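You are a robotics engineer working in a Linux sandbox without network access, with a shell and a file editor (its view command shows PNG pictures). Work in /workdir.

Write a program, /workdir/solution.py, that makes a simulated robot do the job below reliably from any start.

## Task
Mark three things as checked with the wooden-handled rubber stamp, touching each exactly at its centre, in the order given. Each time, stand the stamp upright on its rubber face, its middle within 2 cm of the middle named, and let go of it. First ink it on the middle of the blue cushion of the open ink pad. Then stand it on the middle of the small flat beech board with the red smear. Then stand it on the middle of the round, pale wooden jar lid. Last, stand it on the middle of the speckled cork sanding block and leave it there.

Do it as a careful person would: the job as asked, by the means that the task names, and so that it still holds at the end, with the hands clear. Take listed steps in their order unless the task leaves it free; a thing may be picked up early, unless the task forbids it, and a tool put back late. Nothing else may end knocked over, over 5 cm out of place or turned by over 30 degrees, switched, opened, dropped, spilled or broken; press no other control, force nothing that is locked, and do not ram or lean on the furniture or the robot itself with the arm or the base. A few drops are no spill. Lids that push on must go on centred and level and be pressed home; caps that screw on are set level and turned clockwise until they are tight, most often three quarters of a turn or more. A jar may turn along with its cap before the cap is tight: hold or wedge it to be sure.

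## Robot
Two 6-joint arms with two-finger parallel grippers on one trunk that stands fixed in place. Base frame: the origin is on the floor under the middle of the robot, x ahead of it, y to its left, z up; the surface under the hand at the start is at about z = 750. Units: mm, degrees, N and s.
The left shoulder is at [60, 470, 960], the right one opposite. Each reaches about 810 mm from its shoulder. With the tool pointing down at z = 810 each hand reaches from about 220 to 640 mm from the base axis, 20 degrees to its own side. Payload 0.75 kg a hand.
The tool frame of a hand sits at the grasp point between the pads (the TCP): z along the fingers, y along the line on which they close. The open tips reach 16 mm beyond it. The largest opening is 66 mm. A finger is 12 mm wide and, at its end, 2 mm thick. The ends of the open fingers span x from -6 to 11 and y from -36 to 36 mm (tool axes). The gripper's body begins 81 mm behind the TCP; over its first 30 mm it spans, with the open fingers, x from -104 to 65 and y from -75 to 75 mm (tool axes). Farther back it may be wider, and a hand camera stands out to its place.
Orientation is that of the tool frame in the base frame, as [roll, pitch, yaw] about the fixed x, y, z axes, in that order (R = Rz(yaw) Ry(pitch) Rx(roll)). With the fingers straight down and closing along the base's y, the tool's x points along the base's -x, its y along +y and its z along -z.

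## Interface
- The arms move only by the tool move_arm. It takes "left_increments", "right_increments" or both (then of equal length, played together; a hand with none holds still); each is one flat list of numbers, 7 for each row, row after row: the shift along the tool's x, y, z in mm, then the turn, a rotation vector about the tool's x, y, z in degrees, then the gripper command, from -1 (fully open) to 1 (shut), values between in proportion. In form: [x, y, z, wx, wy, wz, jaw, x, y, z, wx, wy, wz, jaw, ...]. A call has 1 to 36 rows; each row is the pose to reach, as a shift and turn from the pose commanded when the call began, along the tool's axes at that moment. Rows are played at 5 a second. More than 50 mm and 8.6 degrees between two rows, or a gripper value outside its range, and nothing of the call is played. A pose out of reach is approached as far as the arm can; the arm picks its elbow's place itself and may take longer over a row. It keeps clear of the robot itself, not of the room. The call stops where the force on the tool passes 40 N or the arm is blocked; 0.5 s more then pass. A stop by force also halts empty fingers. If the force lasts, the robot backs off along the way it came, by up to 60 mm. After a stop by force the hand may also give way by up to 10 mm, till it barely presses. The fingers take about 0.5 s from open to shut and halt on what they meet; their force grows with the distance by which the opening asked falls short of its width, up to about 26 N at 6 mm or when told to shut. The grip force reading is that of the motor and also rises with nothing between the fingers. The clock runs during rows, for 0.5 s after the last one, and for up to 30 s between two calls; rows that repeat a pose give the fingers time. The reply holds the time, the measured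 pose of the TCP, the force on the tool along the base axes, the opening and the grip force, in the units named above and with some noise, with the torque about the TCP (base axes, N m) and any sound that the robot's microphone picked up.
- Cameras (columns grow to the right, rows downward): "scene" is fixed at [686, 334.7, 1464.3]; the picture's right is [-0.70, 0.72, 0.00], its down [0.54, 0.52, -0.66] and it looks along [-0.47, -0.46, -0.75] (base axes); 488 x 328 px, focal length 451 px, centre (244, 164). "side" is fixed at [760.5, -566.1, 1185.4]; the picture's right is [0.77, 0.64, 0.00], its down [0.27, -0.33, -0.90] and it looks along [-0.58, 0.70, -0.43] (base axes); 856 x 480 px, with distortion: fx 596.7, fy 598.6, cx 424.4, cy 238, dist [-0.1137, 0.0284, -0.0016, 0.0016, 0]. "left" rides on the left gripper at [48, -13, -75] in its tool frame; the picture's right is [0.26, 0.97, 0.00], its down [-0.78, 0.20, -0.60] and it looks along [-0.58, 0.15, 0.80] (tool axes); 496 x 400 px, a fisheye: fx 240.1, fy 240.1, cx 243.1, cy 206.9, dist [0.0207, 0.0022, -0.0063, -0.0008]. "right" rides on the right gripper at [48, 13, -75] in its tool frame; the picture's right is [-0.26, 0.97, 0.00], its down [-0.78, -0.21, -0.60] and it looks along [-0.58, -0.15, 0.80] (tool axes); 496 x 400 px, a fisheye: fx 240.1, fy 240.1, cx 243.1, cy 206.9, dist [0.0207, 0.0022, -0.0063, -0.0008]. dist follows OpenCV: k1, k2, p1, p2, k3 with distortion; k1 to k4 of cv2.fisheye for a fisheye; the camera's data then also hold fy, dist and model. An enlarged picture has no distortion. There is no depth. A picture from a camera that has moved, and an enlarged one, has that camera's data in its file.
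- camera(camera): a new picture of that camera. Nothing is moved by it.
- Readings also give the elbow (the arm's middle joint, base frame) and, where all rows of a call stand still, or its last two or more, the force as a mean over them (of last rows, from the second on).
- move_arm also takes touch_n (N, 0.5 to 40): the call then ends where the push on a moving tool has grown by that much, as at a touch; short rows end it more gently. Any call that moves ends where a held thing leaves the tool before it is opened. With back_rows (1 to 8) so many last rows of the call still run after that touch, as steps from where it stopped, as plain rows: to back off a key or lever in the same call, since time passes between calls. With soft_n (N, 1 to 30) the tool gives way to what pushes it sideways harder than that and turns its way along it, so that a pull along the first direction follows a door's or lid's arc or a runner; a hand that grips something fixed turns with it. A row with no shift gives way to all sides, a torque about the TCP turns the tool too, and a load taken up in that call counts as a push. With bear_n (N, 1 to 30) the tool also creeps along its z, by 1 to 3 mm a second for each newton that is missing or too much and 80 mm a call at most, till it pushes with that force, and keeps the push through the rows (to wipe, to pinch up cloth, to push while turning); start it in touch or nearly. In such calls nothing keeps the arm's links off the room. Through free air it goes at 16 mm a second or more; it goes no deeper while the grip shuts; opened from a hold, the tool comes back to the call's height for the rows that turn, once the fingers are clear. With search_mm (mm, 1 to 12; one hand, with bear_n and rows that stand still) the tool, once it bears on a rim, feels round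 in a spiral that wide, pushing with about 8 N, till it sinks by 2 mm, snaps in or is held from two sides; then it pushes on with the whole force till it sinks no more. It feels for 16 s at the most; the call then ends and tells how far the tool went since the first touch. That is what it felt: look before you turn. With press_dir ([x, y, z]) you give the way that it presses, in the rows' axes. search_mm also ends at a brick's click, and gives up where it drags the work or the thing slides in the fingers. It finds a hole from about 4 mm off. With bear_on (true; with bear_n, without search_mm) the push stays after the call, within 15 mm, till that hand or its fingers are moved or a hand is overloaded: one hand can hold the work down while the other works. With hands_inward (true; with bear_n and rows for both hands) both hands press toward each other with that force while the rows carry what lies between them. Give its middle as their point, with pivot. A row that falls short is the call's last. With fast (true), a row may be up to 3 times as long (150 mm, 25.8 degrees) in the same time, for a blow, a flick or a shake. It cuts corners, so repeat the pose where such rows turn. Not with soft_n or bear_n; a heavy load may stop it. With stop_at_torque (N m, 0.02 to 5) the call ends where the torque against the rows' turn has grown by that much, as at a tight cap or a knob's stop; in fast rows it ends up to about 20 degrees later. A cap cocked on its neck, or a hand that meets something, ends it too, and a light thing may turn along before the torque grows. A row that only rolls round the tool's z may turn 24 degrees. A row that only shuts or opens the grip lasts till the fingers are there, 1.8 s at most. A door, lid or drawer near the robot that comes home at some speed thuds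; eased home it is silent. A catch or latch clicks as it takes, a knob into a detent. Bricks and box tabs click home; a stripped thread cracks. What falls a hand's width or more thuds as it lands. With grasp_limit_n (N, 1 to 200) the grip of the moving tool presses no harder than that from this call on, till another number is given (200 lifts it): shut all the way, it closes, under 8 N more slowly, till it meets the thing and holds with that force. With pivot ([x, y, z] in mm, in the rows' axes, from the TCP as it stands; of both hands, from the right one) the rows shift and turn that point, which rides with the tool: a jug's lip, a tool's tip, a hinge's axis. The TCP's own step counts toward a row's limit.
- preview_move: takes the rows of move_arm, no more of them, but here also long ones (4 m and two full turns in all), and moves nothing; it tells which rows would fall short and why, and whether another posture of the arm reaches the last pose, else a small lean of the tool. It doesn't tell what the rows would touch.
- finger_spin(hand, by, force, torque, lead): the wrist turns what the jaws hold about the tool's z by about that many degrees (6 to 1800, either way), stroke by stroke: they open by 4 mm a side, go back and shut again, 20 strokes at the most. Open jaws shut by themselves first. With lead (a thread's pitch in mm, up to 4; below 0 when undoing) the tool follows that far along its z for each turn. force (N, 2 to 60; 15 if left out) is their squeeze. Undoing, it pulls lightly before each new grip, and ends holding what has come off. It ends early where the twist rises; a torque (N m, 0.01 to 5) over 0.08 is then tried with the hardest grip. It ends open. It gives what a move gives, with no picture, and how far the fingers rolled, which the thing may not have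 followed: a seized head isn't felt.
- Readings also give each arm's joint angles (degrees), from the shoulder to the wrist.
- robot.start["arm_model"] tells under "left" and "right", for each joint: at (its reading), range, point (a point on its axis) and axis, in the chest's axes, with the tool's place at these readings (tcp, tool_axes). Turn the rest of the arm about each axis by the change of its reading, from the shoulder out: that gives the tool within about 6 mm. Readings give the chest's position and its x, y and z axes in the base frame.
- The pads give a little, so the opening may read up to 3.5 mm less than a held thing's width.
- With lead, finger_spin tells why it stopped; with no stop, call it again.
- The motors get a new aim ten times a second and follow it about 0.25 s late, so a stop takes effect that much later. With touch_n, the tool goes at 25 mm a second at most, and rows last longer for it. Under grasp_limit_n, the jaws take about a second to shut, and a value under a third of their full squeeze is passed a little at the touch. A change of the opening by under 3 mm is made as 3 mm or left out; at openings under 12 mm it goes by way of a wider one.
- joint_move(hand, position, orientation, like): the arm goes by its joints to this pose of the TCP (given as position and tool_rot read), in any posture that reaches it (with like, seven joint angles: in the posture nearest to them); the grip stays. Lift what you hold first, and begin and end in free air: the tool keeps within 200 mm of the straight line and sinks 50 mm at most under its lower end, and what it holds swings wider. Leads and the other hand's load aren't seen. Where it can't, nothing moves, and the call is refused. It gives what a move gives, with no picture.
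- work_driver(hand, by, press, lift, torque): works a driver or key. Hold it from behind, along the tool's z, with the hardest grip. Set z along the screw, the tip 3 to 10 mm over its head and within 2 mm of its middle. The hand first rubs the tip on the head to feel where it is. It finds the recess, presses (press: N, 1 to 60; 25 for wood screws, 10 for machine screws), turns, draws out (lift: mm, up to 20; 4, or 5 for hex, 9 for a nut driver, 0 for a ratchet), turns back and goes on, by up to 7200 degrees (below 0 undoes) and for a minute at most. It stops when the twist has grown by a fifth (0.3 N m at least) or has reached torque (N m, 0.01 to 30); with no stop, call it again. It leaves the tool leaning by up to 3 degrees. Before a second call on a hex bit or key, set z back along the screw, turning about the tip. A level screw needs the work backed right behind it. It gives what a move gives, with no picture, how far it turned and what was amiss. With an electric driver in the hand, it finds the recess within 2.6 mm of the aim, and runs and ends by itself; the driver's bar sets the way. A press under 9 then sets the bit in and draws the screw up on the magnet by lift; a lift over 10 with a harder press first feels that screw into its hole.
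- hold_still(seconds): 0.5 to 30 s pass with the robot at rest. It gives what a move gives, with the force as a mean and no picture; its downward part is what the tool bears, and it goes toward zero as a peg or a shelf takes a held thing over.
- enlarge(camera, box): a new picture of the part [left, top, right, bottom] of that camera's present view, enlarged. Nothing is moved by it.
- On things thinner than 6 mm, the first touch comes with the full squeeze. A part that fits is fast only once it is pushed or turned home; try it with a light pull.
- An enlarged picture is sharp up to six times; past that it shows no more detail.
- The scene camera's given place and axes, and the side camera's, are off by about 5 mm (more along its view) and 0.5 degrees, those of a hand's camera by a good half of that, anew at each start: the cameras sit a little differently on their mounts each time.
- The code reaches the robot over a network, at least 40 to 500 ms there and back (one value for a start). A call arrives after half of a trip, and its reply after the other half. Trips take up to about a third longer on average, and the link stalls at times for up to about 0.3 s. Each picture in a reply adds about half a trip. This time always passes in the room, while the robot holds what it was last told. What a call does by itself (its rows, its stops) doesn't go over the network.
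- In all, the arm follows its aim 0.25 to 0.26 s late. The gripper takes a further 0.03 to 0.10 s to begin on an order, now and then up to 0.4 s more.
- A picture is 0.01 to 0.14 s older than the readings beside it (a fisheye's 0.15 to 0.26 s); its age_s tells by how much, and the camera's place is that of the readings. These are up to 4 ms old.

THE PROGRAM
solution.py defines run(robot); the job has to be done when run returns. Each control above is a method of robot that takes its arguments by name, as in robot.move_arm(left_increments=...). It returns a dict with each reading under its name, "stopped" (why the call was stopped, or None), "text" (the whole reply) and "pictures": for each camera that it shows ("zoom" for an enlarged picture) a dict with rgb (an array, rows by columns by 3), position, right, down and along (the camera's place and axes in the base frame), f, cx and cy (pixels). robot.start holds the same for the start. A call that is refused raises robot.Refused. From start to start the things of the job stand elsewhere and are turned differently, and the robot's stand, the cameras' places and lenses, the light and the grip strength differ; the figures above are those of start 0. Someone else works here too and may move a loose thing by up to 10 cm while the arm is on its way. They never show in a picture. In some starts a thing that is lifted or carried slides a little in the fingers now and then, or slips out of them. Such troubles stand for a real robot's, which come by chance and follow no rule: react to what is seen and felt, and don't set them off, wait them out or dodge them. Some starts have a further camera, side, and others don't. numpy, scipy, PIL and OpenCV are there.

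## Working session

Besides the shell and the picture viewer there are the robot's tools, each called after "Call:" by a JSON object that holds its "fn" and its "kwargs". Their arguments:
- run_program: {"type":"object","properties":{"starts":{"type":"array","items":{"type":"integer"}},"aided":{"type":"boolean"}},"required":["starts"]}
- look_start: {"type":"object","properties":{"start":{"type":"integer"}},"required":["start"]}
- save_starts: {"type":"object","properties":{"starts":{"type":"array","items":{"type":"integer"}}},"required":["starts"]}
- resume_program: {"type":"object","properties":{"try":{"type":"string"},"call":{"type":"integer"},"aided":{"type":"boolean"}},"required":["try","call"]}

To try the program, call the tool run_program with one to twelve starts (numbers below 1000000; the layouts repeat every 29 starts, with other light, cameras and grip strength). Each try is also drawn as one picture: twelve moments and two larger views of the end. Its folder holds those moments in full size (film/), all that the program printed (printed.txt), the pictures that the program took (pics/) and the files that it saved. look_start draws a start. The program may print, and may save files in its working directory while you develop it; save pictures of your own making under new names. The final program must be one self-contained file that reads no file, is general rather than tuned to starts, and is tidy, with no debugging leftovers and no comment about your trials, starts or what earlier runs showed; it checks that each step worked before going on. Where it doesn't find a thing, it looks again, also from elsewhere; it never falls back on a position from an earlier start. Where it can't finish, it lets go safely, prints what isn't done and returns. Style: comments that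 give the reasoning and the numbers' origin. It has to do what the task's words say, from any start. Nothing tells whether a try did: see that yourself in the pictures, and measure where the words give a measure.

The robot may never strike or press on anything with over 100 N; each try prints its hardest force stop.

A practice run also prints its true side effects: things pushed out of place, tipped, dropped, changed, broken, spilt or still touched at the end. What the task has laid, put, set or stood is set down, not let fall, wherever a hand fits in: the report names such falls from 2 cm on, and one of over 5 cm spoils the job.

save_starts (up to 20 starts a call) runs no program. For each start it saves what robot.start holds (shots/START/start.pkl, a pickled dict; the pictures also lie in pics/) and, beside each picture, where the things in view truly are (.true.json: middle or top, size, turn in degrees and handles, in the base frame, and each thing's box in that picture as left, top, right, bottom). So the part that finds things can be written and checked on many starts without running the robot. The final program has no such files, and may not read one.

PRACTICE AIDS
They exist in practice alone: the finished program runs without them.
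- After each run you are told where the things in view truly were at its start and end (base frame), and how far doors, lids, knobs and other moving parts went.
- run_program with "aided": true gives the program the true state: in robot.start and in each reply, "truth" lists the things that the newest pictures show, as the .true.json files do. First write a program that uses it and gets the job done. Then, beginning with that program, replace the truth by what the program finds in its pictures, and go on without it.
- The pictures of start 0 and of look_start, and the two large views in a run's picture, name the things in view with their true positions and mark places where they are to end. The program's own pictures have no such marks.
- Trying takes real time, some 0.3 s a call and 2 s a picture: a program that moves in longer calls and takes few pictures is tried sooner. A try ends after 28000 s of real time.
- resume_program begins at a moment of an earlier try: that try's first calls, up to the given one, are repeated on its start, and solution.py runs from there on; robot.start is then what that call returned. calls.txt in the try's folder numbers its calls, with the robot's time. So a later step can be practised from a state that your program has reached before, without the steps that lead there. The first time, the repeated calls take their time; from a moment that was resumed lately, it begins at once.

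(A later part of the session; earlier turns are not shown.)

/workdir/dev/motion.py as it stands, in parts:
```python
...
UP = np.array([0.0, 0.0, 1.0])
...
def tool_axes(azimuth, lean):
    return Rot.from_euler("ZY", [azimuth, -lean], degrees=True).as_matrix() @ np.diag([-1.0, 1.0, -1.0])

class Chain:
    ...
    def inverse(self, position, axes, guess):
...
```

Call:
{"fn": "run_program", "kwargs": {"starts": [0,6], "aided": true}}

```text
start 0: the program ran to its end; ended at 154 s after 148 calls; force stops 0; side effects: none; picture: runs/005_start0/film.png
truly, at the start (base frame, mm): rubber stamp middle [396.0, -32.0, 789.0], turned -90.0 degrees; ink pad top [390.0, 80.0, 764.0], turned 82.0 degrees; beech base board middle [511.0, 16.0, 756.0], turned -138.0 degrees; lid middle [480.0, -110.0, 763.0], turned -90.0 degrees; sanding block middle [315.0, -116.0, 765.0], turned -66.0 degrees; ink pad middle [354.0, 85.0, 758.0], turned 82.0 degrees; sponge middle [370.0, -350.0, 766.0]; kitchen scale tare button middle [624.0, -125.0, 769.0], slid to -0.0 (shut 0.0, open 2.0); large brass pulley middle [510.0, 190.0, 756.0], turned -82.0 degrees; large brass pulley middle [555.0, 130.0, 756.0], turned -104.0 degrees; long steel bolt middle [482.0, 260.0, 753.0], turned 50.0 degrees; windmill sails middle [679.0, 180.0, 959.0], turned to -0.0 degrees (shut 0.0, open 360.0); spray bottle trigger middle [740.0, -233.0, 975.0], turned to -0.0 degrees (shut 0.0, open 20.0); green five-hole strip middle [605.0, 80.0, 750.0], turned -102.0 degrees; oil dish middle [590.0, -400.0, 773.0], turned -90.0 degrees; spray bottle middle [740.0, -270.0, 885.0], turned -90.0 degrees
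truly, at the end (base frame, mm): rubber stamp middle [318.0, -119.0, 819.0], turned -72.0 degrees; ink pad top [390.0, 80.0, 764.0], turned 82.0 degrees; beech base board middle [511.0, 16.0, 756.0], turned -138.0 degrees; lid middle [480.0, -110.0, 763.0], turned -90.0 degrees; sanding block middle [315.0, -116.0, 765.0], turned -66.0 degrees; sponge middle [370.0, -350.0, 766.0]; wooden sorting tray middle [400.0, 430.0, 763.0], turned -90.0 degrees; cleaning cloth middle [403.0, -504.0, 751.0], its own corners [[304.0, -411.0, 751.0], [308.0, -598.0, 751.0], [496.0, -595.0, 751.0], [492.0, -408.0, 751.0]], 100% lying open; green five-hole strip middle [424.0, 519.0, 754.0], turned -82.0 degrees; red five-hole strip middle [452.0, 520.0, 754.0], turned -96.0 degrees; long steel bolt middle [482.0, 260.0, 753.0], turned 50.0 degrees; pick-up magnet middle [550.0, 490.0, 764.0], turned -90.0 degrees; oil dish middle [590.0, -400.0, 773.0], turned -90.0 degrees; large brass pulley middle [510.0, 190.0, 756.0], turned -82.0 degrees; green triangular bracket middle [455.0, 618.0, 756.0], turned -55.0 degrees; ink pad middle [354.0, 85.0, 758.0], turned 82.0 degrees
truly, parts that move: kitchen scale tare button slides from 0 (shut) to 2 (open) mm: -0 at the start, -0 to -0 on the way, -0 at the end; windmill sails turns from 0 (shut) to 360 (open) degrees: -0 at the start, -0 to -0 on the way, -0 at the end; spray bottle trigger turns from 0 (shut) to 20 (open) degrees: -0 at the start, -0 to -0 on the way, -0 at the end; winding key turns from 0 (shut) to 360 (open) degrees: 0 at the start, 0 to 0 on the way, 0 at the end
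4]
  pic scene placed stamp [ 483. -115.  814.] -102.0 0 [[483.0, -115.0, 836.0]] tcp None
  pic side placed stamp [ 483. -115.  814.] -102.0 0 [[483.0, -115.0, 836.0]] tcp None
PLACED lid [ 3. -5.] [775.0, 853.0] 0 -12.0
sanding block {'left': (np.float64(9.022004824527913), np.float64(55.0), np.float64(-54.13210140326097), np.float64(-41.48157264483048), np.float64(23.349471241569518)), 'right': (np.float64(0.335005626883229), np.float64(10.0), np.float64(34.97029276375801), np.float64(64.18756622008613), np.float64(6.782726543671885))} right
  settle right [ 469. -125.  934.] [[-0.4, -0.7, 0.2]] F [3.4 2.6 6.8] lag [[-1.4, -0.3, -0.1], [0.6, 0.6, 0.1]]
  pic right far stamp [ 483. -115.  814.] -102.0 0 [[483.0, -115.0, 836.0]] tcp [ 468.4 -125.7  934.7]
  settle right [ 476. -120.  883.] [[-0.7, 0.1, 0.0]] F [3.1 2.7 4.8] lag [[-1.4, -0.3, -0.6], [0.5, 0.8, 0.1]]
  pic right near stamp [ 483. -115.  814.] -102.0 0 [[483.0, -115.0, 836.0]] tcp [ 475.5 -119.7  883.3]
  settle right [ 483. -115.  833.] [[1.2, 1.0, -0.1], [-2.6, 1.8, -4.1], [-2.4, -0.3, -2.9], [0.4, 0.0, 1.1]] F [-2.5 -2.6 -7.6] lag [[-1.8, 0.1, -0.6], [0.3, 0.5, -0.4]]
  pic right around stamp [ 483. -115.  814.] -102.0 0 [[483.0, -115.0, 836.0]] tcp [ 483.8 -114.7  834.1]
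width 27.0 26.2
  pic right shut stamp [ 485. -118.  815.] -101.0 2 [[486.0, -118.0, 837.0]] tcp [ 483.4 -114.4  834.2]
lift [-1.5 -0.2 -4.5] 27.0
carry [3.6 2.3 5.8] 27.3
  pic right standoff stamp [ 290. -179.  854.] -72.0 3 [[290.0, -180.0, 876.0]] tcp [ 288.1 -176.7  875. ]
  settle right [ 315. -116.  857.] [[0.5, 0.8, 0.5]] F [-5.8 -9.6  1.9] lag [[-1.4, -0.4, -0.2], [0.7, 0.7, 0.2]]
  pic right over stamp [ 318. -118.  837.] -72.0 2 [[318.0, -119.0, 859.0]] tcp [ 315.5 -115.2  857.7]
   down [ -0.8  -1.3 -12.1] [1.9 2.6 5.9] 27.3 expected contact at -18
   down [ -0.5  -1.2 -14.7] [2.  2.8 6.3] 27.3 expected contact at -18
   down [ -0.3  -0.6 -16.8] [4.7 6.1 7.7] 27.3 expected contact at -18
   down [  0.    0.1 -17. ] [ 1.   2.2 10.8] 27.3 expected contact at -18
  pic right down stamp [ 318. -119.  820.] -72.0 1 [[318.0, -119.0, 841.0]] tcp [ 315.  -115.9  840.2]
open [  0.3  -0.5 -17.2]
  pic right left stamp [ 318. -119.  819.] -72.0 0 [[318.0, -119.0, 841.0]] tcp [ 309.8 -126.3  899.9]
  pic scene placed stamp [ 318. -119.  819.] -72.0 0 [[318.0, -119.0, 841.0]] tcp None
  pic side placed stamp [ 318. -119.  819.] -72.0 0 [[318.0, -119.0, 841.0]] tcp None
PLACED sanding block [ 3. -3.] [780.0, 858.0] 0 -6.0

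start 6: the program crashed; ended at 59 s after 43 calls; force stops 0; side effects: none; picture: runs/005_start6/film.png
truly, at the start (base frame, mm): rubber stamp middle [414.0, 48.0, 789.0], turned -90.0 degrees; ink pad top [383.0, 229.0, 764.0], turned -171.0 degrees; beech base board middle [593.0, 34.0, 756.0], turned -94.0 degrees; lid middle [530.0, -110.0, 763.0], turned -90.0 degrees; sanding block middle [397.0, -159.0, 765.0], turned 162.0 degrees; ink pad middle [388.0, 193.0, 758.0], turned -171.0 degrees; sponge middle [420.0, -350.0, 766.0]; long steel bolt middle [532.0, 260.0, 753.0], turned 50.0 degrees; large brass pulley middle [560.0, 190.0, 756.0], turned -82.0 degrees; large brass pulley middle [605.0, 130.0, 756.0], turned -104.0 degrees; kitchen scale tare button middle [674.0, -125.0, 769.0], slid to -0.0 (shut 0.0, open 2.0); windmill sails middle [729.0, 180.0, 959.0], turned to -0.0 degrees (shut 0.0, open 360.0); wooden sorting tray middle [450.0, 430.0, 763.0], turned -90.0 degrees; green five-hole strip middle [655.0, 80.0, 750.0], turned -102.0 degrees
truly, at the end (base frame, mm): rubber stamp middle [381.0, 222.0, 803.0], turned 8.0 degrees; ink pad top [383.0, 229.0, 764.0], turned -171.0 degrees; beech base board middle [593.0, 34.0, 756.0], turned -94.0 degrees; lid middle [530.0, -110.0, 763.0], turned -90.0 degrees; sanding block middle [397.0, -159.0, 765.0], turned 162.0 degrees; ink pad middle [388.0, 193.0, 758.0], turned -171.0 degrees; long steel bolt middle [388.0, 455.0, 757.0], turned -70.0 degrees; sponge middle [420.0, -350.0, 766.0]; long steel bolt middle [532.0, 260.0, 753.0], turned 50.0 degrees; wooden sorting tray middle [450.0, 430.0, 763.0], turned -90.0 degrees; large brass pulley middle [560.0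, 190.0, 756.0], turned -82.0 degrees; cleaning cloth middle [453.0, -504.0, 751.0], its own corners [[354.0, -410.0, 751.0], [358.0, -598.0, 751.0], [546.0, -595.0, 751.0], [542.0, -407.0, 751.0]], 100% lying open; green five-hole strip middle [474.0, 519.0, 754.0], turned -82.0 degrees; large brass pulley middle [605.0, 130.0, 756.0], turned -104.0 degrees; red five-hole strip middle [502.0, 520.0, 754.0], turned -96.0 degrees; oil dish middle [640.0, -400.0, 773.0], turned -90.0 degrees
truly, parts that move: kitchen scale tare button slides from 0 (shut) to 2 (open) mm: -0 at the start, -0 to -0 on the way, -0 at the end; windmill sails turns from 0 (shut) to 360 (open) degrees: -0 at the start, -0 to -0 on the way, -0 at the end; winding key turns from 0 (shut) to 360 (open) degrees: 0 at the start, 0 to 0 on the way, 0 at the end
5 -0.7  4.8] 26.4
  pic left standoff stamp [312. 206. 856.] 8.0 4 [[311.0, 207.0, 878.0]] tcp [314.4 212.2 873.2]
  settle left [383. 229. 840.] [[0.7, -0.7, 1.6], [-0.3, 1.5, -1.4], [-0.4, 1.1, -1.3], [-0.4, -0.3, -0.8]] F [ 8.3 -6.2 -5.5] lag [[-1.2, -0.2, -0.3], [0.5, 0.2, 0.1]]
  pic left over stamp [380. 224. 823.] 8.0 3 [[379.0, 224.0, 844.0]] tcp [382.6 228.7 839.6]
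   down [  1.   -0.8 -10.4] [-0.5 -0.8  4.4] 26.4 expected contact at -18
   down [  1.3  -1.  -13.1] [ 1.  -1.7  6. ] 26.4 expected contact at -18
   down [  1.6  -1.4 -15.6] [ 3.  -3.5  5.7] 26.4 expected contact at -18
   down [  1.7  -1.4 -18.3] [ 2.2 -3.2  6. ] 26.4 expected contact at -18
   down [  2.5  -1.8 -18.7] [ 2.  -1.9  8.7] 26.4 expected contact at -18
  pic left down stamp [383. 222. 805.] 8.0 3 [[381.0, 222.0, 827.0]] tcp [385.5 227.2 821.7]
open [  2.4  -1.8 -21. ]
  pic left left stamp [381. 222. 803.] 8.0 0 [[381.0, 222.0, 825.0]] tcp [374.8 225.9 877. ]
  pic scene placed stamp [381. 222. 803.] 8.0 0 [[381.0, 222.0, 825.0]] tcp None
  pic side placed stamp [381. 222. 803.] 8.0 0 [[381.0, 222.0, 825.0]] tcp None
PLACED ink pad [-2. -7.] [764.0, 842.0] 0 -1.0
beech base board {'left': (np.float64(5.462664978204038), np.float64(45.0), np.float64(-37.677981011946024), np.float64(-39.27711175667367), np.float64(79.59913074472763)), 'right': (np.float64(18.209375872667692), np.float64(60.0), np.float64(65.11785582024646), np.float64(43.40379941562308), np.float64(80.28594359537661))} left
Traceback (most recent call last):
  File "solution.py", line 204, in run
    a.settle(src-100*z); pic(k,'far',a,target=name)
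    ~~~~~~~~^^^^^^^^^^^
  File "solution.py", line 120, in settle
    if not self.move(position, azimuth, lean, step):
           ~~~~~~~~~^^^^^^^^^^^^^^^^^^^^^^^^^^^^^^^
  File "solution.py", line 108, in move
    if not self.play(poses):
           ~~~~~~~~~^^^^^^^
  File "solution.py", line 78, in play
    reply = self.robot.move_arm(**{self.side + "_increments": [float(v) for v in rows]}, **options)
Refused: row 1 steps farther than a row can; nothing moved
```

```bash
cd /workdir; cut -c1-260 runs/005_start0/printed.txt | sed 's/np.float64//g' | head -90; echo; cut -c1-260 runs/005_start6/printed.txt | sed 's/np.float64//g' | head -22; cat > dev/runmont.py <<'E'
import pickle,sys,cv2,numpy as np
log=pickle.load(open(sys.argv[1]+'/log.pkl','rb'))
sel=[e for e in log if e['cam'] in('left','right') and e['tag']!='survey']
if len(sys.argv)>2: sel=eval('sel['+sys.argv[2]+']')
ims=[]
for e in sel:
    im=e['pic']['rgb'][:,:,::-1].copy(); cv2.putText(im,e['cam']+' '+e['tag'],(5,390),0,0.7,(0,255,0),2); ims.append(im)
while len(ims)%4: ims.append(ims[0]*0)
cv2.imwrite('dev/v.png',np.vstack([np.hstack(ims[i:i+4]) for i in range(0,len(ims),4)]))
E
python3 dev/runmont.py runs/005_start0 8:24
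```

```text
  settle left [ 330.  150. 1000.] [[-1.2, -1.8, -6.9], [0.5, 0.1, -3.0], [0.1, 0.2, 1.6], [0.1, -0.1, 1.6]] F [ 2.3 -3.6  2.1] lag [[-1.2, 0.0, -0.0], [0.2, 0.0, 0.0]]
  settle right [ 330. -150. 1000.] [[2.0, 2.0, -7.9], [-0.1, 0.0, -0.1]] F [12.8 13.8  2.2] lag [[-1.1, 0.0, 0.0], [0.0, 0.0, 0.5]]
  pic left survey stamp [396. -32. 789.] -90.0 0 [[396.0, -32.0, 811.0]] tcp [ 330.1  149.9 1001.6]
  pic right survey stamp [396. -32. 789.] -90.0 0 [[396.0, -32.0, 811.0]] tcp [ 329.9 -150.   999.9]
  pic scene survey stamp [396. -32. 789.] -90.0 0 [[396.0, -32.0, 811.0]] tcp None
  pic side survey stamp [396. -32. 789.] -90.0 0 [[396.0, -32.0, 811.0]] tcp None
ink pad {'left': ((1.3440187579793306), (25.0), (-51.20626889575764), (-59.76818395396881), (0.5619150582111843)), 'right': ((2.7256705526148406), (35.0), (62.471260963672485), np.
  settle left [370.   1. 902.] [[0.2, -3.4, 4.9], [0.5, -0.4, 0.6]] F [ 1.  -3.5  5.4] lag [[-0.5, -0.7, -0.2], [0.9, 0.2, 0.2]]
  pic left far stamp [396. -32. 789.] -90.0 0 [[396.0, -32.0, 811.0]] tcp [370.    0.5 902.2]
  settle left [383. -16. 855.] [[-0.3, 1.1, 0.3]] F [-12.2  16.6   2.2] lag [[-0.5, -0.7, -0.6], [0.9, 0.2, 0.2]]
  pic left near stamp [396. -32. 789.] -90.0 0 [[396.0, -32.0, 811.0]] tcp [383.  -15.1 854.8]
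  settle left [397. -33. 808.] [[2.6, 0.3, -0.8], [0.6, 2.1, -2.3], [0.7, 1.2, -2.0], [0.4, 1.2, -2.6]] F [ 12.5 -18.3  -3.8] lag [[-1.3, -0.6, -0.7], [0.8, 0.7, -0.4]]
  pic left around stamp [396. -32. 789.] -90.0 0 [[396.0, -32.0, 811.0]] tcp [397.2 -31.8 805.7]
width 26.4 25.6
  pic left shut stamp [401. -28. 789.] -91.0 1 [[402.0, -28.0, 811.0]] tcp [397.  -32.  805.7]
lift [ 0.2 -0.6 -6.2] 26.4
carry [-1.4 -2.4  5. ] 26.4
  pic left standoff stamp [356. 140. 855.] -100.0 1 [[357.0, 141.0, 877.0]] tcp [353.4 138.1 870.7]
  settle left [390.  80. 838.] [[-0.2, 0.0, 0.7]] F [ 3.6 -4.2  5.4] lag [[-1.2, -0.7, -0.3], [0.8, 0.3, 0.4]]
  pic left over stamp [393.  83. 823.] -100.0 1 [[394.0, 83.0, 844.0]] tcp [389.8  80.  838.4]
   down [  0.7   0.7 -10.7] [ 3.9 -3.2  5.4] 26.4 expected contact at -18
   down [  0.8   0.4 -14.5] [ 2.8 -3.8  6.4] 26.4 expected contact at -18
   down [  0.7   0.  -17. ] [ 3.7 -3.7  5.5] 26.4 expected contact at -18
   down [  1.2  -0.7 -18.7] [ 3.3 -4.1  7. ] 26.4 expected contact at -18
   down [  1.6  -1.5 -18.9] [ 2.4 -1.9  8.9] 26.4 expected contact at -18
  pic left down stamp [395.  82. 803.] -99.0 1 [[396.0, 82.0, 825.0]] tcp [391.6  78.5 818.8]
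open [  1.6  -1.4 -18.9]
  pic left left stamp [395.  82. 803.] -99.0 0 [[395.0, 82.0, 825.0]] tcp [380.1 101.5 872.9]
  pic scene placed stamp [395.  82. 803.] -99.0 0 [[395.0, 82.0, 825.0]] tcp None
  pic side placed stamp [395.  82. 803.] -99.0 0 [[395.0, 82.0, 825.0]] tcp None
PLACED ink pad [5. 2.] [764.0, 842.0] 0 -1.0
beech base board {'left': ((2.632253387327048), (35.0), (-49.19736909719552), (-45.19505808085667), (43.002311016338865)), 'right': ((3.725603243232148), (40.0), (58.71614640192287
  settle left [358. 125. 907.] [[-1.5, -0.8, 1.3], [-0.3, 1.8, -1.5], [0.3, -0.9, -0.6]] F [-10.5   9.4   1.8] lag [[-0.7, -0.6, -0.4], [1.2, 0.2, 0.0]]
  pic left far stamp [395.  82. 803.] -99.0 0 [[395.0, 82.0, 825.0]] tcp [357.8 124.5 906.3]
  settle left [377. 103. 864.] [[-0.6, 0.5, -1.6], [0.6, -1.6, -0.3], [0.3, -2.1, 0.2], [1.0, -0.5, 0.6]] F [  9.6 -10.1  -7.2] lag [[-1.1, -0.6, -0.0], [1.1, 0.2, 0.4]]
  pic left near stamp [395.  82. 803.] -99.0 0 [[395.0, 82.0, 825.0]] tcp [378.  102.3 864.9]
  settle left [396.  81. 823.] [[-0.4, 0.8, -1.3], [0.3, -1.7, 0.6], [-0.7, 0.2, -1.3], [-0.2, -1.2, -0.4]] F [  7.2 -10.2  -5.3] lag [[-1.1, -0.3, -0.3], [0.9, 0.3, 0.2]]
  pic left around stamp [395.  82. 803.] -99.0 0 [[395.0, 82.0, 825.0]] tcp [395.9  79.5 822.1]
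width 26.7 26.3
  pic left shut stamp [401.  87. 803.] -101.0 0 [[401.0, 87.0, 825.0]] tcp [396.3  79.8 822.1]
lift [ 0.1  3.  -5.6] 26.7
carry [-1.7 -0.5 -3.8] 26.7
  pic left standoff stamp [463.  72. 845.] -98.0 1 [[463.0, 72.0, 867.0]] tcp [460.   65.2 864.3]
  settle left [511.  16. 838.] [[1.5, 0.1, 2.0], [-1.0, 0.1, -2.5], [0.0, 0.1, -0.6]] F [-16.8  16.5   1.1] lag [[-1.6, -0.6, 0.0], [0.5, 0.2, 0.2]]
  pic left over stamp [514.  23. 819.] -97.0 0 [[515.0, 23.0, 840.0]] tcp [511.   16.1 837.5]
   down [ -0.5   0.6 -10.8] [-15.5  16.6   4.2] 26.7 expected contact at -18
   down [  0.    0.3 -12.3] [-13.5  14.    4.7] 26.7 expected contact at -18
   down [  0.5  -0.4 -14.5] [-8.6  7.4  3.3] 26.7 expected contact at -18
   down [  0.    0.  -18.1] [-13.3  13.4   4. ] 26.7 expected contact at -18
   down [  1.   -0.7 -18.3] [-10.3   9.4   5.8] 26.7 expected contact at -18
  pic left down stamp [516.  22. 801.] -97.0 0 [[516.0, 22.0, 823.0]] tcp [512.   15.3 819.8]
open [  0.8  -0.5 -18.5]
  pic left left stamp [515.  22. 801.] -97.0 0 [[515.0, 22.0, 823.0]] tcp [487.9  39.5 867.4]
  pic scene placed stamp [515.  22. 801.] -97.0 0 [[515.0, 22.0, 823.0]] tcp None
  pic side placed stamp [515.  22. 801.] -97.0 0 [[515.0, 22.0, 823.0]] tcp None
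PLACED beech base board [4. 6.] [762.0, 840.0] 0 41.0
lid {'left': ((8.005103025357899), (55.0), (-44.56120105608379), (-54.09222939820741), (16.53102834212362)), 'right': ((4.189709713663905), (40.0), (47.208085819491686), 
  settle right [471. -25. 900.] [[-1.1, 1.0, -2.5], [-3.4, 2.5, -3.5], [-1.9, 1.0, -3.6], [1.1, -0.4, -2.8]] F [ 9.1  8.4 -3.2] lag [[-1.7, -1.3, -0.4], [0.6, 0.4, 0.5]]
  pic right far stamp [515.  22. 801.] -97.0 0 [[515.0, 22.0, 823.0]] tcp [472.4 -25.6 896.8]
  settle right [494.  -1. 860.] [[2.0, 0.8, 5.8], [-0.7, 0.1, -1.3]] F [ 1.3 -0.5  5.1] lag [[-1.7, -0.8, -0.0], [0.9, 0.1, 0.1]]
  pic right near stamp [515.  22. 801.] -97.0 0 [[515.0, 22.0, 823.0]] tcp [493.3  -0.5 858.5]
  settle right [516.  23. 821.] [[-1.5, 2.0, -1.3], [-0.2, 0.5, -1.7], [0.7, -0.2, -1.0]] F [19.6 20.8 -6.5] lag [[-2.3, -0.3, -0.9], [0.5, 1.0, -0.4]]
  pic right around stamp [515.  22. 801.] -97.0 0 [[515.0, 22.0, 823.0]] tcp [517.   23.2 819.7]
width 26.7 25.7
  pic right shut stamp [520.  17. 801.] -95.0 1 [[521.0, 17.0, 823.0]] tcp [516.7  23.  820. ]
lift [0.5 0.3 0.2] 26.7
carry [0.5 0.9 8.9] 26.7
  pic right standoff stamp [ 430. -159.  858.] -101.0 1 [[430.0, -159.0, 880.0]] tcp [ 427.3 -154.6  876.9]
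  settle right [ 480. -110.  851.] [[-0.9, -1.0, -1.7], [-2.6, 2.0, -1.7], [-0.7, 1.9, -0.1], [0.9, 0.8, 0.3]] F [10.2  8.5 -3.8] lag [[-1.2, -0.2, -0.6], [0.8, 0.7, -0.5]]
  pic right over stamp [ 484. -115.  832.] -102.0 1 [[484.0, -115.0, 854.0]] tcp [ 480.9 -109.2  851.3]
   down [ -0.5  -0.6 -12.7] [4.2 3.2 5.8] 26.7 expected contact at -18
   down [ -0.8  -0.8 -16.5] [3.9 2.8 6. ] 26.7 expected contact at -18
   down [ -0.6  -0.2 -17.6] [2.3 2.7 6.2] 26.7 expected contact at -18
   down [  0.5   0.5 -17.9] [-1.1  0.1  8.1] 26.7 expected contact at -18
  pic right down stamp [ 483. -115.  815.] -102.0 1 [[484.0, -115.0, 836.0]] tcp [ 480.5 -109.5  833.1]
open [  0.5   0.6 -17.8]
  pic right left stamp [ 483. -115.  814.] -102.0 0 [[483.0, -115.0, 836.0]] tcp [ 451.9 -132.1  879.4]
  pic scene placed stamp [ 483. -115.  814.] -102.0 0 [[483.0, -115.0, 836.0]] tcp None
  pic side placed stamp [ 483. -115.  814.] -102.0 0 [[483.0, -115.0, 836.0]] tcp None
PLACED lid [ 3. -5.] [775.0, 853.0] 0 -12.0
sanding block {'left': ((9.022004824527913), (55.0), (-54.13210140326097), (-41.48157264483048), (23.349471241569518)), 'right': ((0.335005626883229), (10.0), (34.97029276375801), 
  settle right [ 469. -125.  934.] [[-0.4, -0.7, 0.2]] F [3.4 2.6 6.8] lag [[-1.4, -0.3, -0.1], [0.6, 0.6, 0.1]]
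  pic right far stamp [ 483. -115.  814.] -102.0 0 [[483.0, -115.0, 836.0]] tcp [ 468.4 -125.7  934.7]
  settle right [ 476. -120.  883.] [[-0.7, 0.1, 0.0]] F [3.1 2.7 4.8] lag [[-1.4, -0.3, -0.6], [0.5, 0.8, 0.1]]
  pic right near stamp [ 483. -115.  814.] -102.0 0 [[483.0, -115.0, 836.0]] tcp [ 475.5 -119.7  883.3]
  settle right [ 483. -115.  833.] [[1.2, 1.0, -0.1], [-2.6, 1.8, -4.1], [-2.4, -0.3, -2.9], [0.4, 0.0, 1.1]] F [-2.5 -2.6 -7.6] lag [[-1.8, 0.1, -0.6], [0.3, 0.5, -0.4]]
  pic right around stamp [ 483. -115.  814.] -102.0 0 [[483.0, -115.0, 836.0]] tcp [ 483.8 -114.7  834.1]
width 27.0 26.2
  pic right shut stamp [ 485. -118.  815.] -101.0 2 [[486.0, -118.0, 837.0]] tcp [ 483.4 -114.4  834.2]
lift [-1.5 -0.2 -4.5] 27.0

  settle left [ 330.  150. 1000.] [[-1.0, -1.4, 8.3], [0.1, -0.4, -1.1]] F [-0.7 -1.6  4. ] lag [[0.0, 0.0, -0.3], [0.6, 0.5, 0.0]]
  settle right [ 330. -150. 1000.] [[-0.4, 2.3, -7.4], [1.1, -0.8, 0.1]] F [10.9 13.2  1.4] lag [[-1.3, 0.0, -0.2], [0.0, 0.4, 0.0]]
  pic left survey stamp [414.  48. 789.] -90.0 0 [[414.0, 48.0, 811.0]] tcp [330.1 149.6 998.9]
  pic right survey stamp [414.  48. 789.] -90.0 0 [[414.0, 48.0, 811.0]] tcp [ 331.1 -150.8 1000.1]
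  pic scene survey stamp [414.  48. 789.] -90.0 0 [[414.0, 48.0, 811.0]] tcp None
  pic side survey stamp [414.  48. 789.] -90.0 0 [[414.0, 48.0, 811.0]] tcp None
ink pad {'left': ((1.3393957616581673), (10.0), (-85.00128582500801), (13.283671852577548), (0.7150423224144333)), 'right': ((1025.2157332470676), (60.0), (0.6565412213615645), np.
  settle left [412.  65. 909.] [[-0.9, -0.2, 0.8]] F [ 3.7 -4.   6.5] lag [[-1.0, -0.1, -0.6], [0.3, 0.8, -0.2]]
  pic left far stamp [414.  48. 789.] -90.0 0 [[414.0, 48.0, 811.0]] tcp [411.6  65.1 910.3]
  settle left [413.  56. 858.] [[0.8, 0.7, 0.9]] F [ 3.3 -3.4  6. ] lag [[-1.0, -0.1, -0.5], [0.4, 0.8, -0.2]]
  pic left near stamp [414.  48. 789.] -90.0 0 [[414.0, 48.0, 811.0]] tcp [414.1  57.  859.2]
  settle left [414.  47. 808.] [[-0.2, 0.4, 0.2]] F [-12.2  15.1   3.3] lag [[-1.0, -0.1, -0.7], [0.5, 0.8, -0.2]]
  pic left around stamp [414.  48. 789.] -90.0 0 [[414.0, 48.0, 811.0]] tcp [413.8  47.9 808.2]
width 26.4 33.7
  pic left shut stamp [413.  47. 789.] -90.0 1 [[413.0, 47.0, 811.0]] tcp [414.8  46.1 808.4]
lift [ -3.    0.1 -10.3] 26.4
carry [-0.5 -0.7  4.8] 26.4
  pic left standoff stamp [312. 206. 856.] 8.0 4 [[311.0, 207.0, 878.0]] tcp [314.4 212.2 873.2]
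  settle left [383. 229. 840.] [[0.7, -0.7, 1.6], [-0.3, 1.5, -1.4], [-0.4, 1.1, -1.3], [-0.4, -0.3, -0.8]] F [ 8.3 -6.2 -5.5] lag [[-1.2, -0.2, -0.3], [0.5, 0.2, 0.1]]
  pic left over stamp [380. 224. 823.] 8.0 3 [[379.0, 224.0, 844.0]] tcp [382.6 228.7 839.6]
   down [  1.   -0.8 -10.4] [-0.5 -0.8  4.4] 26.4 expected contact at -18
   down [  1.3  -1.  -13.1] [ 1.  -1.7  6. ] 26.4 expected contact at -18
```

View /workdir/dev/v.png

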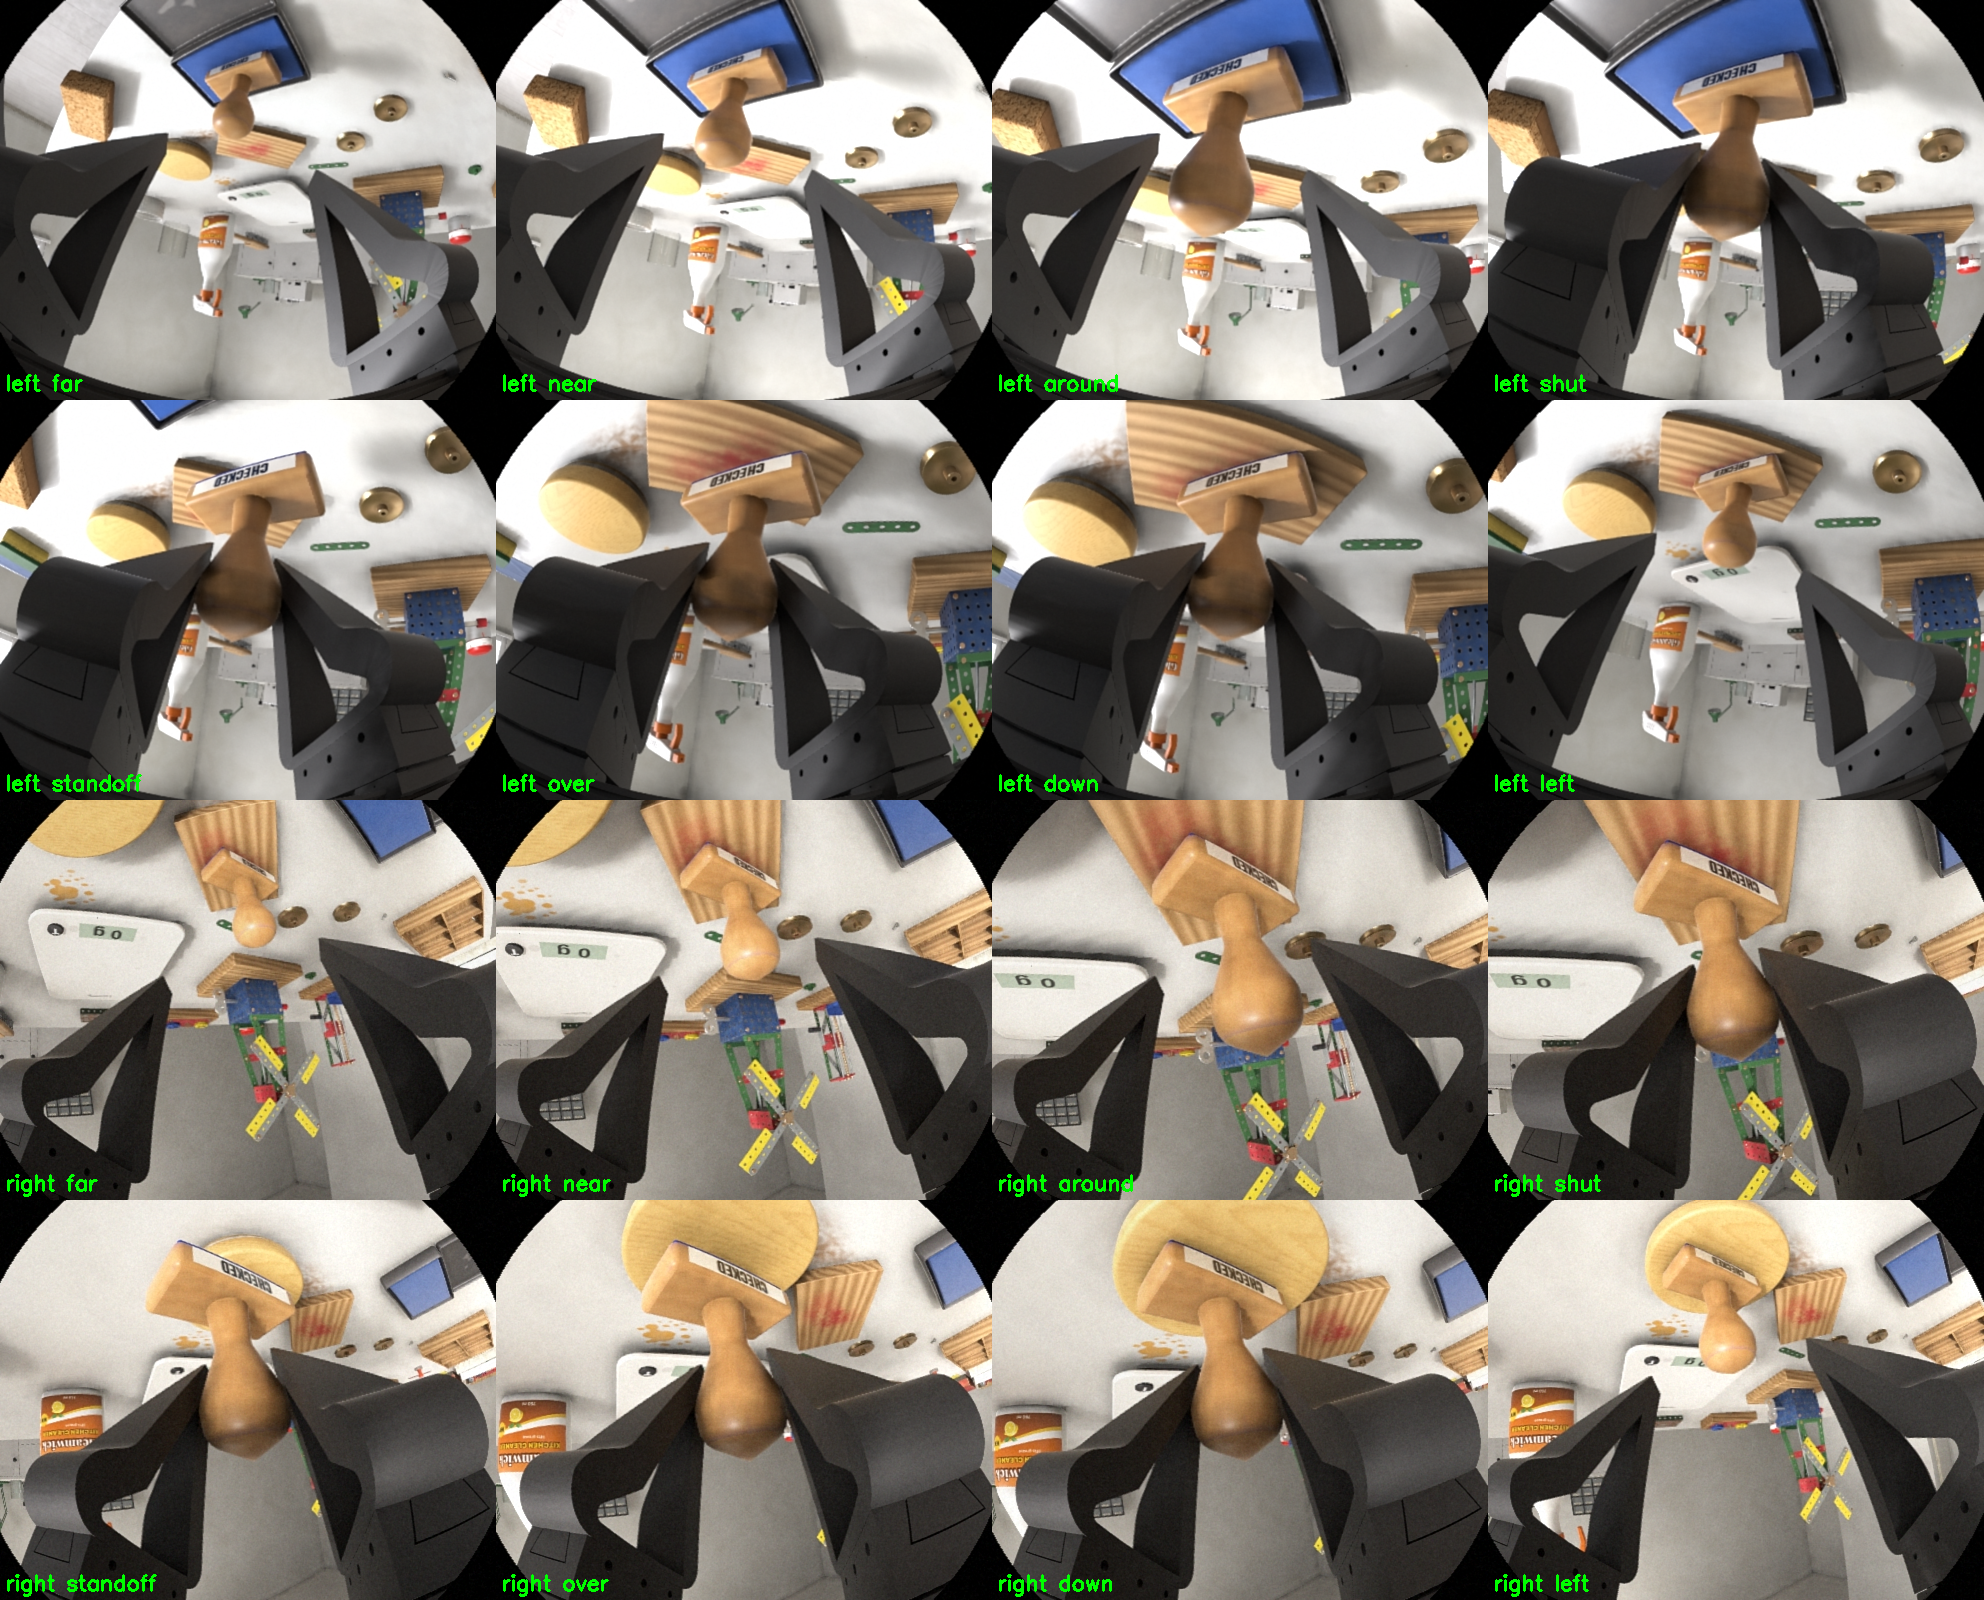

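```bash
cd /workdir; python3 - <<'E'
import sys,pickle; sys.path.insert(0,'dev')
from motion import *
np.set_printoptions(precision=1,suppress=True)
st=pickle.load(open('shots/6/start.pkl','rb')); ch=Chain(st,'left')
src=np.array([381,222,825.]); R=tool_axes(-37.7,45); q=ch.at
for back,up in((0,0),(50,0),(100,0),(100,30)):
    q=ch.inverse(src-back*R[:,2]+up*UP,R,q); print(back,up,q)
E
cat > solution.py <<'E'
import numpy as np, pickle, cv2
def run(robot):
    log=[]
    p=robot.start['pictures']['side']
    M=np.array([p['right'],p['down'],p['along']]); K=np.array([[p['f'],0,p['cx']],[0,p['fy'],p['cy']],[0,0,1]])
    for t in robot.start['truth']:
        if t['name'] in('rubber stamp','lid','sanding block','beech base board','ink pad') and 'centre' in t:
            c=M@(np.array(t['centre'])-p['position'])
            u=cv2.projectPoints(c[None],np.zeros(3),np.zeros(3),K,np.array(p['dist']))[0].ravel()
            box=[int(max(0,u[0]-70)),int(max(0,u[1]-40)),int(min(856,u[0]+70)),int(min(480,u[1]+40))]
            z=robot.enlarge(camera='side',box=box); log.append((t,z['pictures']['zoom']))
    pickle.dump(log,open('log.pkl','wb'))
E
```

```text
0 0 [  37.7   14.5  139.5 -180.    18.9  179.9]
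50 0 [  37.7    2.4  146.  -180.    13.4  179.9]
100 0 [  37.7  -11.3  151.  -180.     4.7  179.9]
100 30 [  37.7  -17.3  148.4 -180.    -4.   180. ]
```

Call:
{"fn": "run_program", "kwargs": {"starts": [5,2], "aided": true}}

```text
start 5: the program ran to its end; ended at 3 s after 5 calls; force stops 0; side effects: none; picture: runs/006_start5/film.png
truly, at the start (base frame, mm): rubber stamp middle [406.0, 72.0, 789.0], turned -90.0 degrees; ink pad top [454.0, 195.0, 764.0], turned 104.0 degrees; beech base board middle [494.0, 39.0, 756.0], turned 98.0 degrees; lid middle [530.0, -110.0, 763.0], turned -90.0 degrees; sanding block middle [383.0, -135.0, 765.0], turned -100.0 degrees; ink pad middle [419.0, 187.0, 758.0], turned 104.0 degrees; sponge middle [420.0, -350.0, 766.0]; long steel bolt middle [532.0, 260.0, 753.0], turned 50.0 degrees; large brass pulley middle [560.0, 190.0, 756.0], turned -82.0 degrees; large brass pulley middle [605.0, 130.0, 756.0], turned -104.0 degrees; wooden sorting tray middle [450.0, 430.0, 763.0], turned -90.0 degrees; windmill sails middle [729.0, 180.0, 959.0], turned to -0.0 degrees (shut 0.0, open 360.0); kitchen scale tare button middle [674.0, -125.0, 769.0], slid to -0.0 (shut 0.0, open 2.0); green five-hole strip middle [655.0, 80.0, 750.0], turned -102.0 degrees
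truly, at the end (base frame, mm): rubber stamp middle [406.0, 72.0, 789.0], turned -90.0 degrees; ink pad top [454.0, 195.0, 764.0], turned 104.0 degrees; beech base board middle [494.0, 39.0, 756.0], turned 98.0 degrees; lid middle [530.0, -110.0, 763.0], turned -90.0 degrees; sanding block middle [383.0, -135.0, 765.0], turned -100.0 degrees; ink pad middle [419.0, 187.0, 758.0], turned 104.0 degrees; sponge middle [420.0, -350.0, 766.0]; long steel bolt middle [532.0, 260.0, 753.0], turned 50.0 degrees; large brass pulley middle [560.0, 190.0, 756.0], turned -82.0 degrees; large brass pulley middle [605.0, 130.0, 756.0], turned -104.0 degrees; wooden sorting tray middle [450.0, 430.0, 763.0], turned -90.0 degrees; windmill sails middle [729.0, 180.0, 959.0], turned to -0.0 degrees (shut 0.0, open 360.0); kitchen scale tare button middle [674.0, -125.0, 769.0], slid to -0.0 (shut 0.0, open 2.0); green five-hole strip middle [655.0, 80.0, 750.0], turned -102.0 degrees
truly, parts that move: windmill sails turns from 0 (shut) to 360 (open) degrees: -0 at the start, -0 to -0 on the way, -0 at the end; kitchen scale tare button slides from 0 (shut) to 2 (open) mm: -0 at the start, -0 to -0 on the way, -0 at the end

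start 2: the program ran to its end; ended at 3 s after 5 calls; force stops 0; side effects: none; picture: runs/006_start2/film.png
truly, at the start (base frame, mm): rubber stamp middle [417.0, 9.0, 789.0], turned -90.0 degrees; ink pad top [353.0, 203.0, 764.0], turned -94.0 degrees; beech base board middle [526.0, 5.0, 756.0], turned -168.0 degrees; lid middle [530.0, -110.0, 763.0], turned -90.0 degrees; sanding block middle [372.0, -136.0, 765.0], turned 3.0 degrees; ink pad middle [389.0, 201.0, 758.0], turned -94.0 degrees; long steel bolt middle [532.0, 260.0, 753.0], turned 50.0 degrees; sponge middle [420.0, -350.0, 766.0]; large brass pulley middle [560.0, 190.0, 756.0], turned -82.0 degrees; large brass pulley middle [605.0, 130.0, 756.0], turned -104.0 degrees; wooden sorting tray middle [450.0, 430.0, 763.0], turned -90.0 degrees; windmill sails middle [729.0, 180.0, 959.0], turned to -0.0 degrees (shut 0.0, open 360.0); long steel bolt middle [388.0, 455.0, 757.0], turned -70.0 degrees; green five-hole strip middle [655.0, 80.0, 750.0], turned -102.0 degrees; kitchen scale tare button middle [674.0, -125.0, 769.0], slid to -0.0 (shut 0.0, open 2.0); cleaning cloth middle [453.0, -504.0, 751.0], its own corners [[354.0, -411.0, 751.0], [358.0, -598.0, 751.0], [546.0, -595.0, 751.0], [542.0, -408.0, 751.0]], 100% lying open
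truly, at the end (base frame, mm): rubber stamp middle [417.0, 9.0, 789.0], turned -90.0 degrees; ink pad top [353.0, 203.0, 764.0], turned -94.0 degrees; beech base board middle [526.0, 5.0, 756.0], turned -168.0 degrees; lid middle [530.0, -110.0, 763.0], turned -90.0 degrees; sanding block middle [372.0, -136.0, 765.0], turned 3.0 degrees; ink pad middle [389.0, 201.0, 758.0], turned -94.0 degrees; long steel bolt middle [532.0, 260.0, 753.0], turned 50.0 degrees; sponge middle [420.0, -350.0, 766.0]; large brass pulley middle [560.0, 190.0, 756.0], turned -82.0 degrees; large brass pulley middle [605.0, 130.0, 756.0], turned -104.0 degrees; wooden sorting tray middle [450.0, 430.0, 763.0], turned -90.0 degrees; windmill sails middle [729.0, 180.0, 959.0], turned to -0.0 degrees (shut 0.0, open 360.0); long steel bolt middle [388.0, 455.0, 757.0], turned -70.0 degrees; green five-hole strip middle [655.0, 80.0, 750.0], turned -102.0 degrees; kitchen scale tare button middle [674.0, -125.0, 769.0], slid to -0.0 (shut 0.0, open 2.0); cleaning cloth middle [453.0, -504.0, 751.0], its own corners [[354.0, -411.0, 751.0], [358.0, -598.0, 751.0], [546.0, -595.0, 751.0], [542.0, -408.0, 751.0]], 100% lying open
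truly, parts that move: windmill sails turns from 0 (shut) to 360 (open) degrees: -0 at the start, -0 to -0 on the way, -0 at the end; kitchen scale tare button slides from 0 (shut) to 2 (open) mm: -0 at the start, -0 to -0 on the way, -0 at the end
```

```bash
cd /workdir; python3 - <<'E'
import pickle,cv2,numpy as np
ims=[]
for s in(5,2):
    log=pickle.load(open(f'runs/006_start{s}/log.pkl','rb'))
    for t,p in log:
        if t['name'] in('rubber stamp','lid','sanding block'):
            # vertical plane through the axis, facing the camera; 6 px per mm
            c=np.array(t['centre']); d=c-p['position']; d[2]=0; d/=np.linalg.norm(d); r=np.array([d[1],-d[0],0])
            k=6 if t['name']=='rubber stamp' else 4
            u,v=np.meshgrid(np.arange(600),np.arange(660))
            P=np.array([c[0],c[1],750])+((u-300)/k)[...,None]*r+((560-v)/k)[...,None]*np.array([0,0,1])
            Q=(P-p['position'])@np.array([p['right'],p['down'],p['along']]).T
            im=cv2.remap(p['rgb'][:,:,::-1].copy(),(Q[...,0]/Q[...,2]*p['f']+p['cx']).astype('f4'),(Q[...,1]/Q[...,2]*p['f']+p['cy']).astype('f4'),cv2.INTER_CUBIC)
            for z in range(0,100,10): cv2.line(im,(0,560-z*k),(600,560-z*k),(0,255,0),1); cv2.putText(im,str(z),(0,560-z*k),0,.5,(0,0,255))
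            for x in range(-50,51,10): cv2.line(im,(300+x*k,0),(300+x*k,660),(0,255,0),1)
            el=np.degrees(np.arctan2(p['position'][2]-c[2],np.linalg.norm((c-p['position'])[:2]))); cv2.putText(im,f'el {el:.0f}',(50,20),0,.7,(0,0,255),2)
            ims.append(im)
cv2.imwrite('dev/v.png',np.vstack([np.hstack(ims[:3]),np.hstack(ims[3:])]))
E
```

```text
(no output)
```

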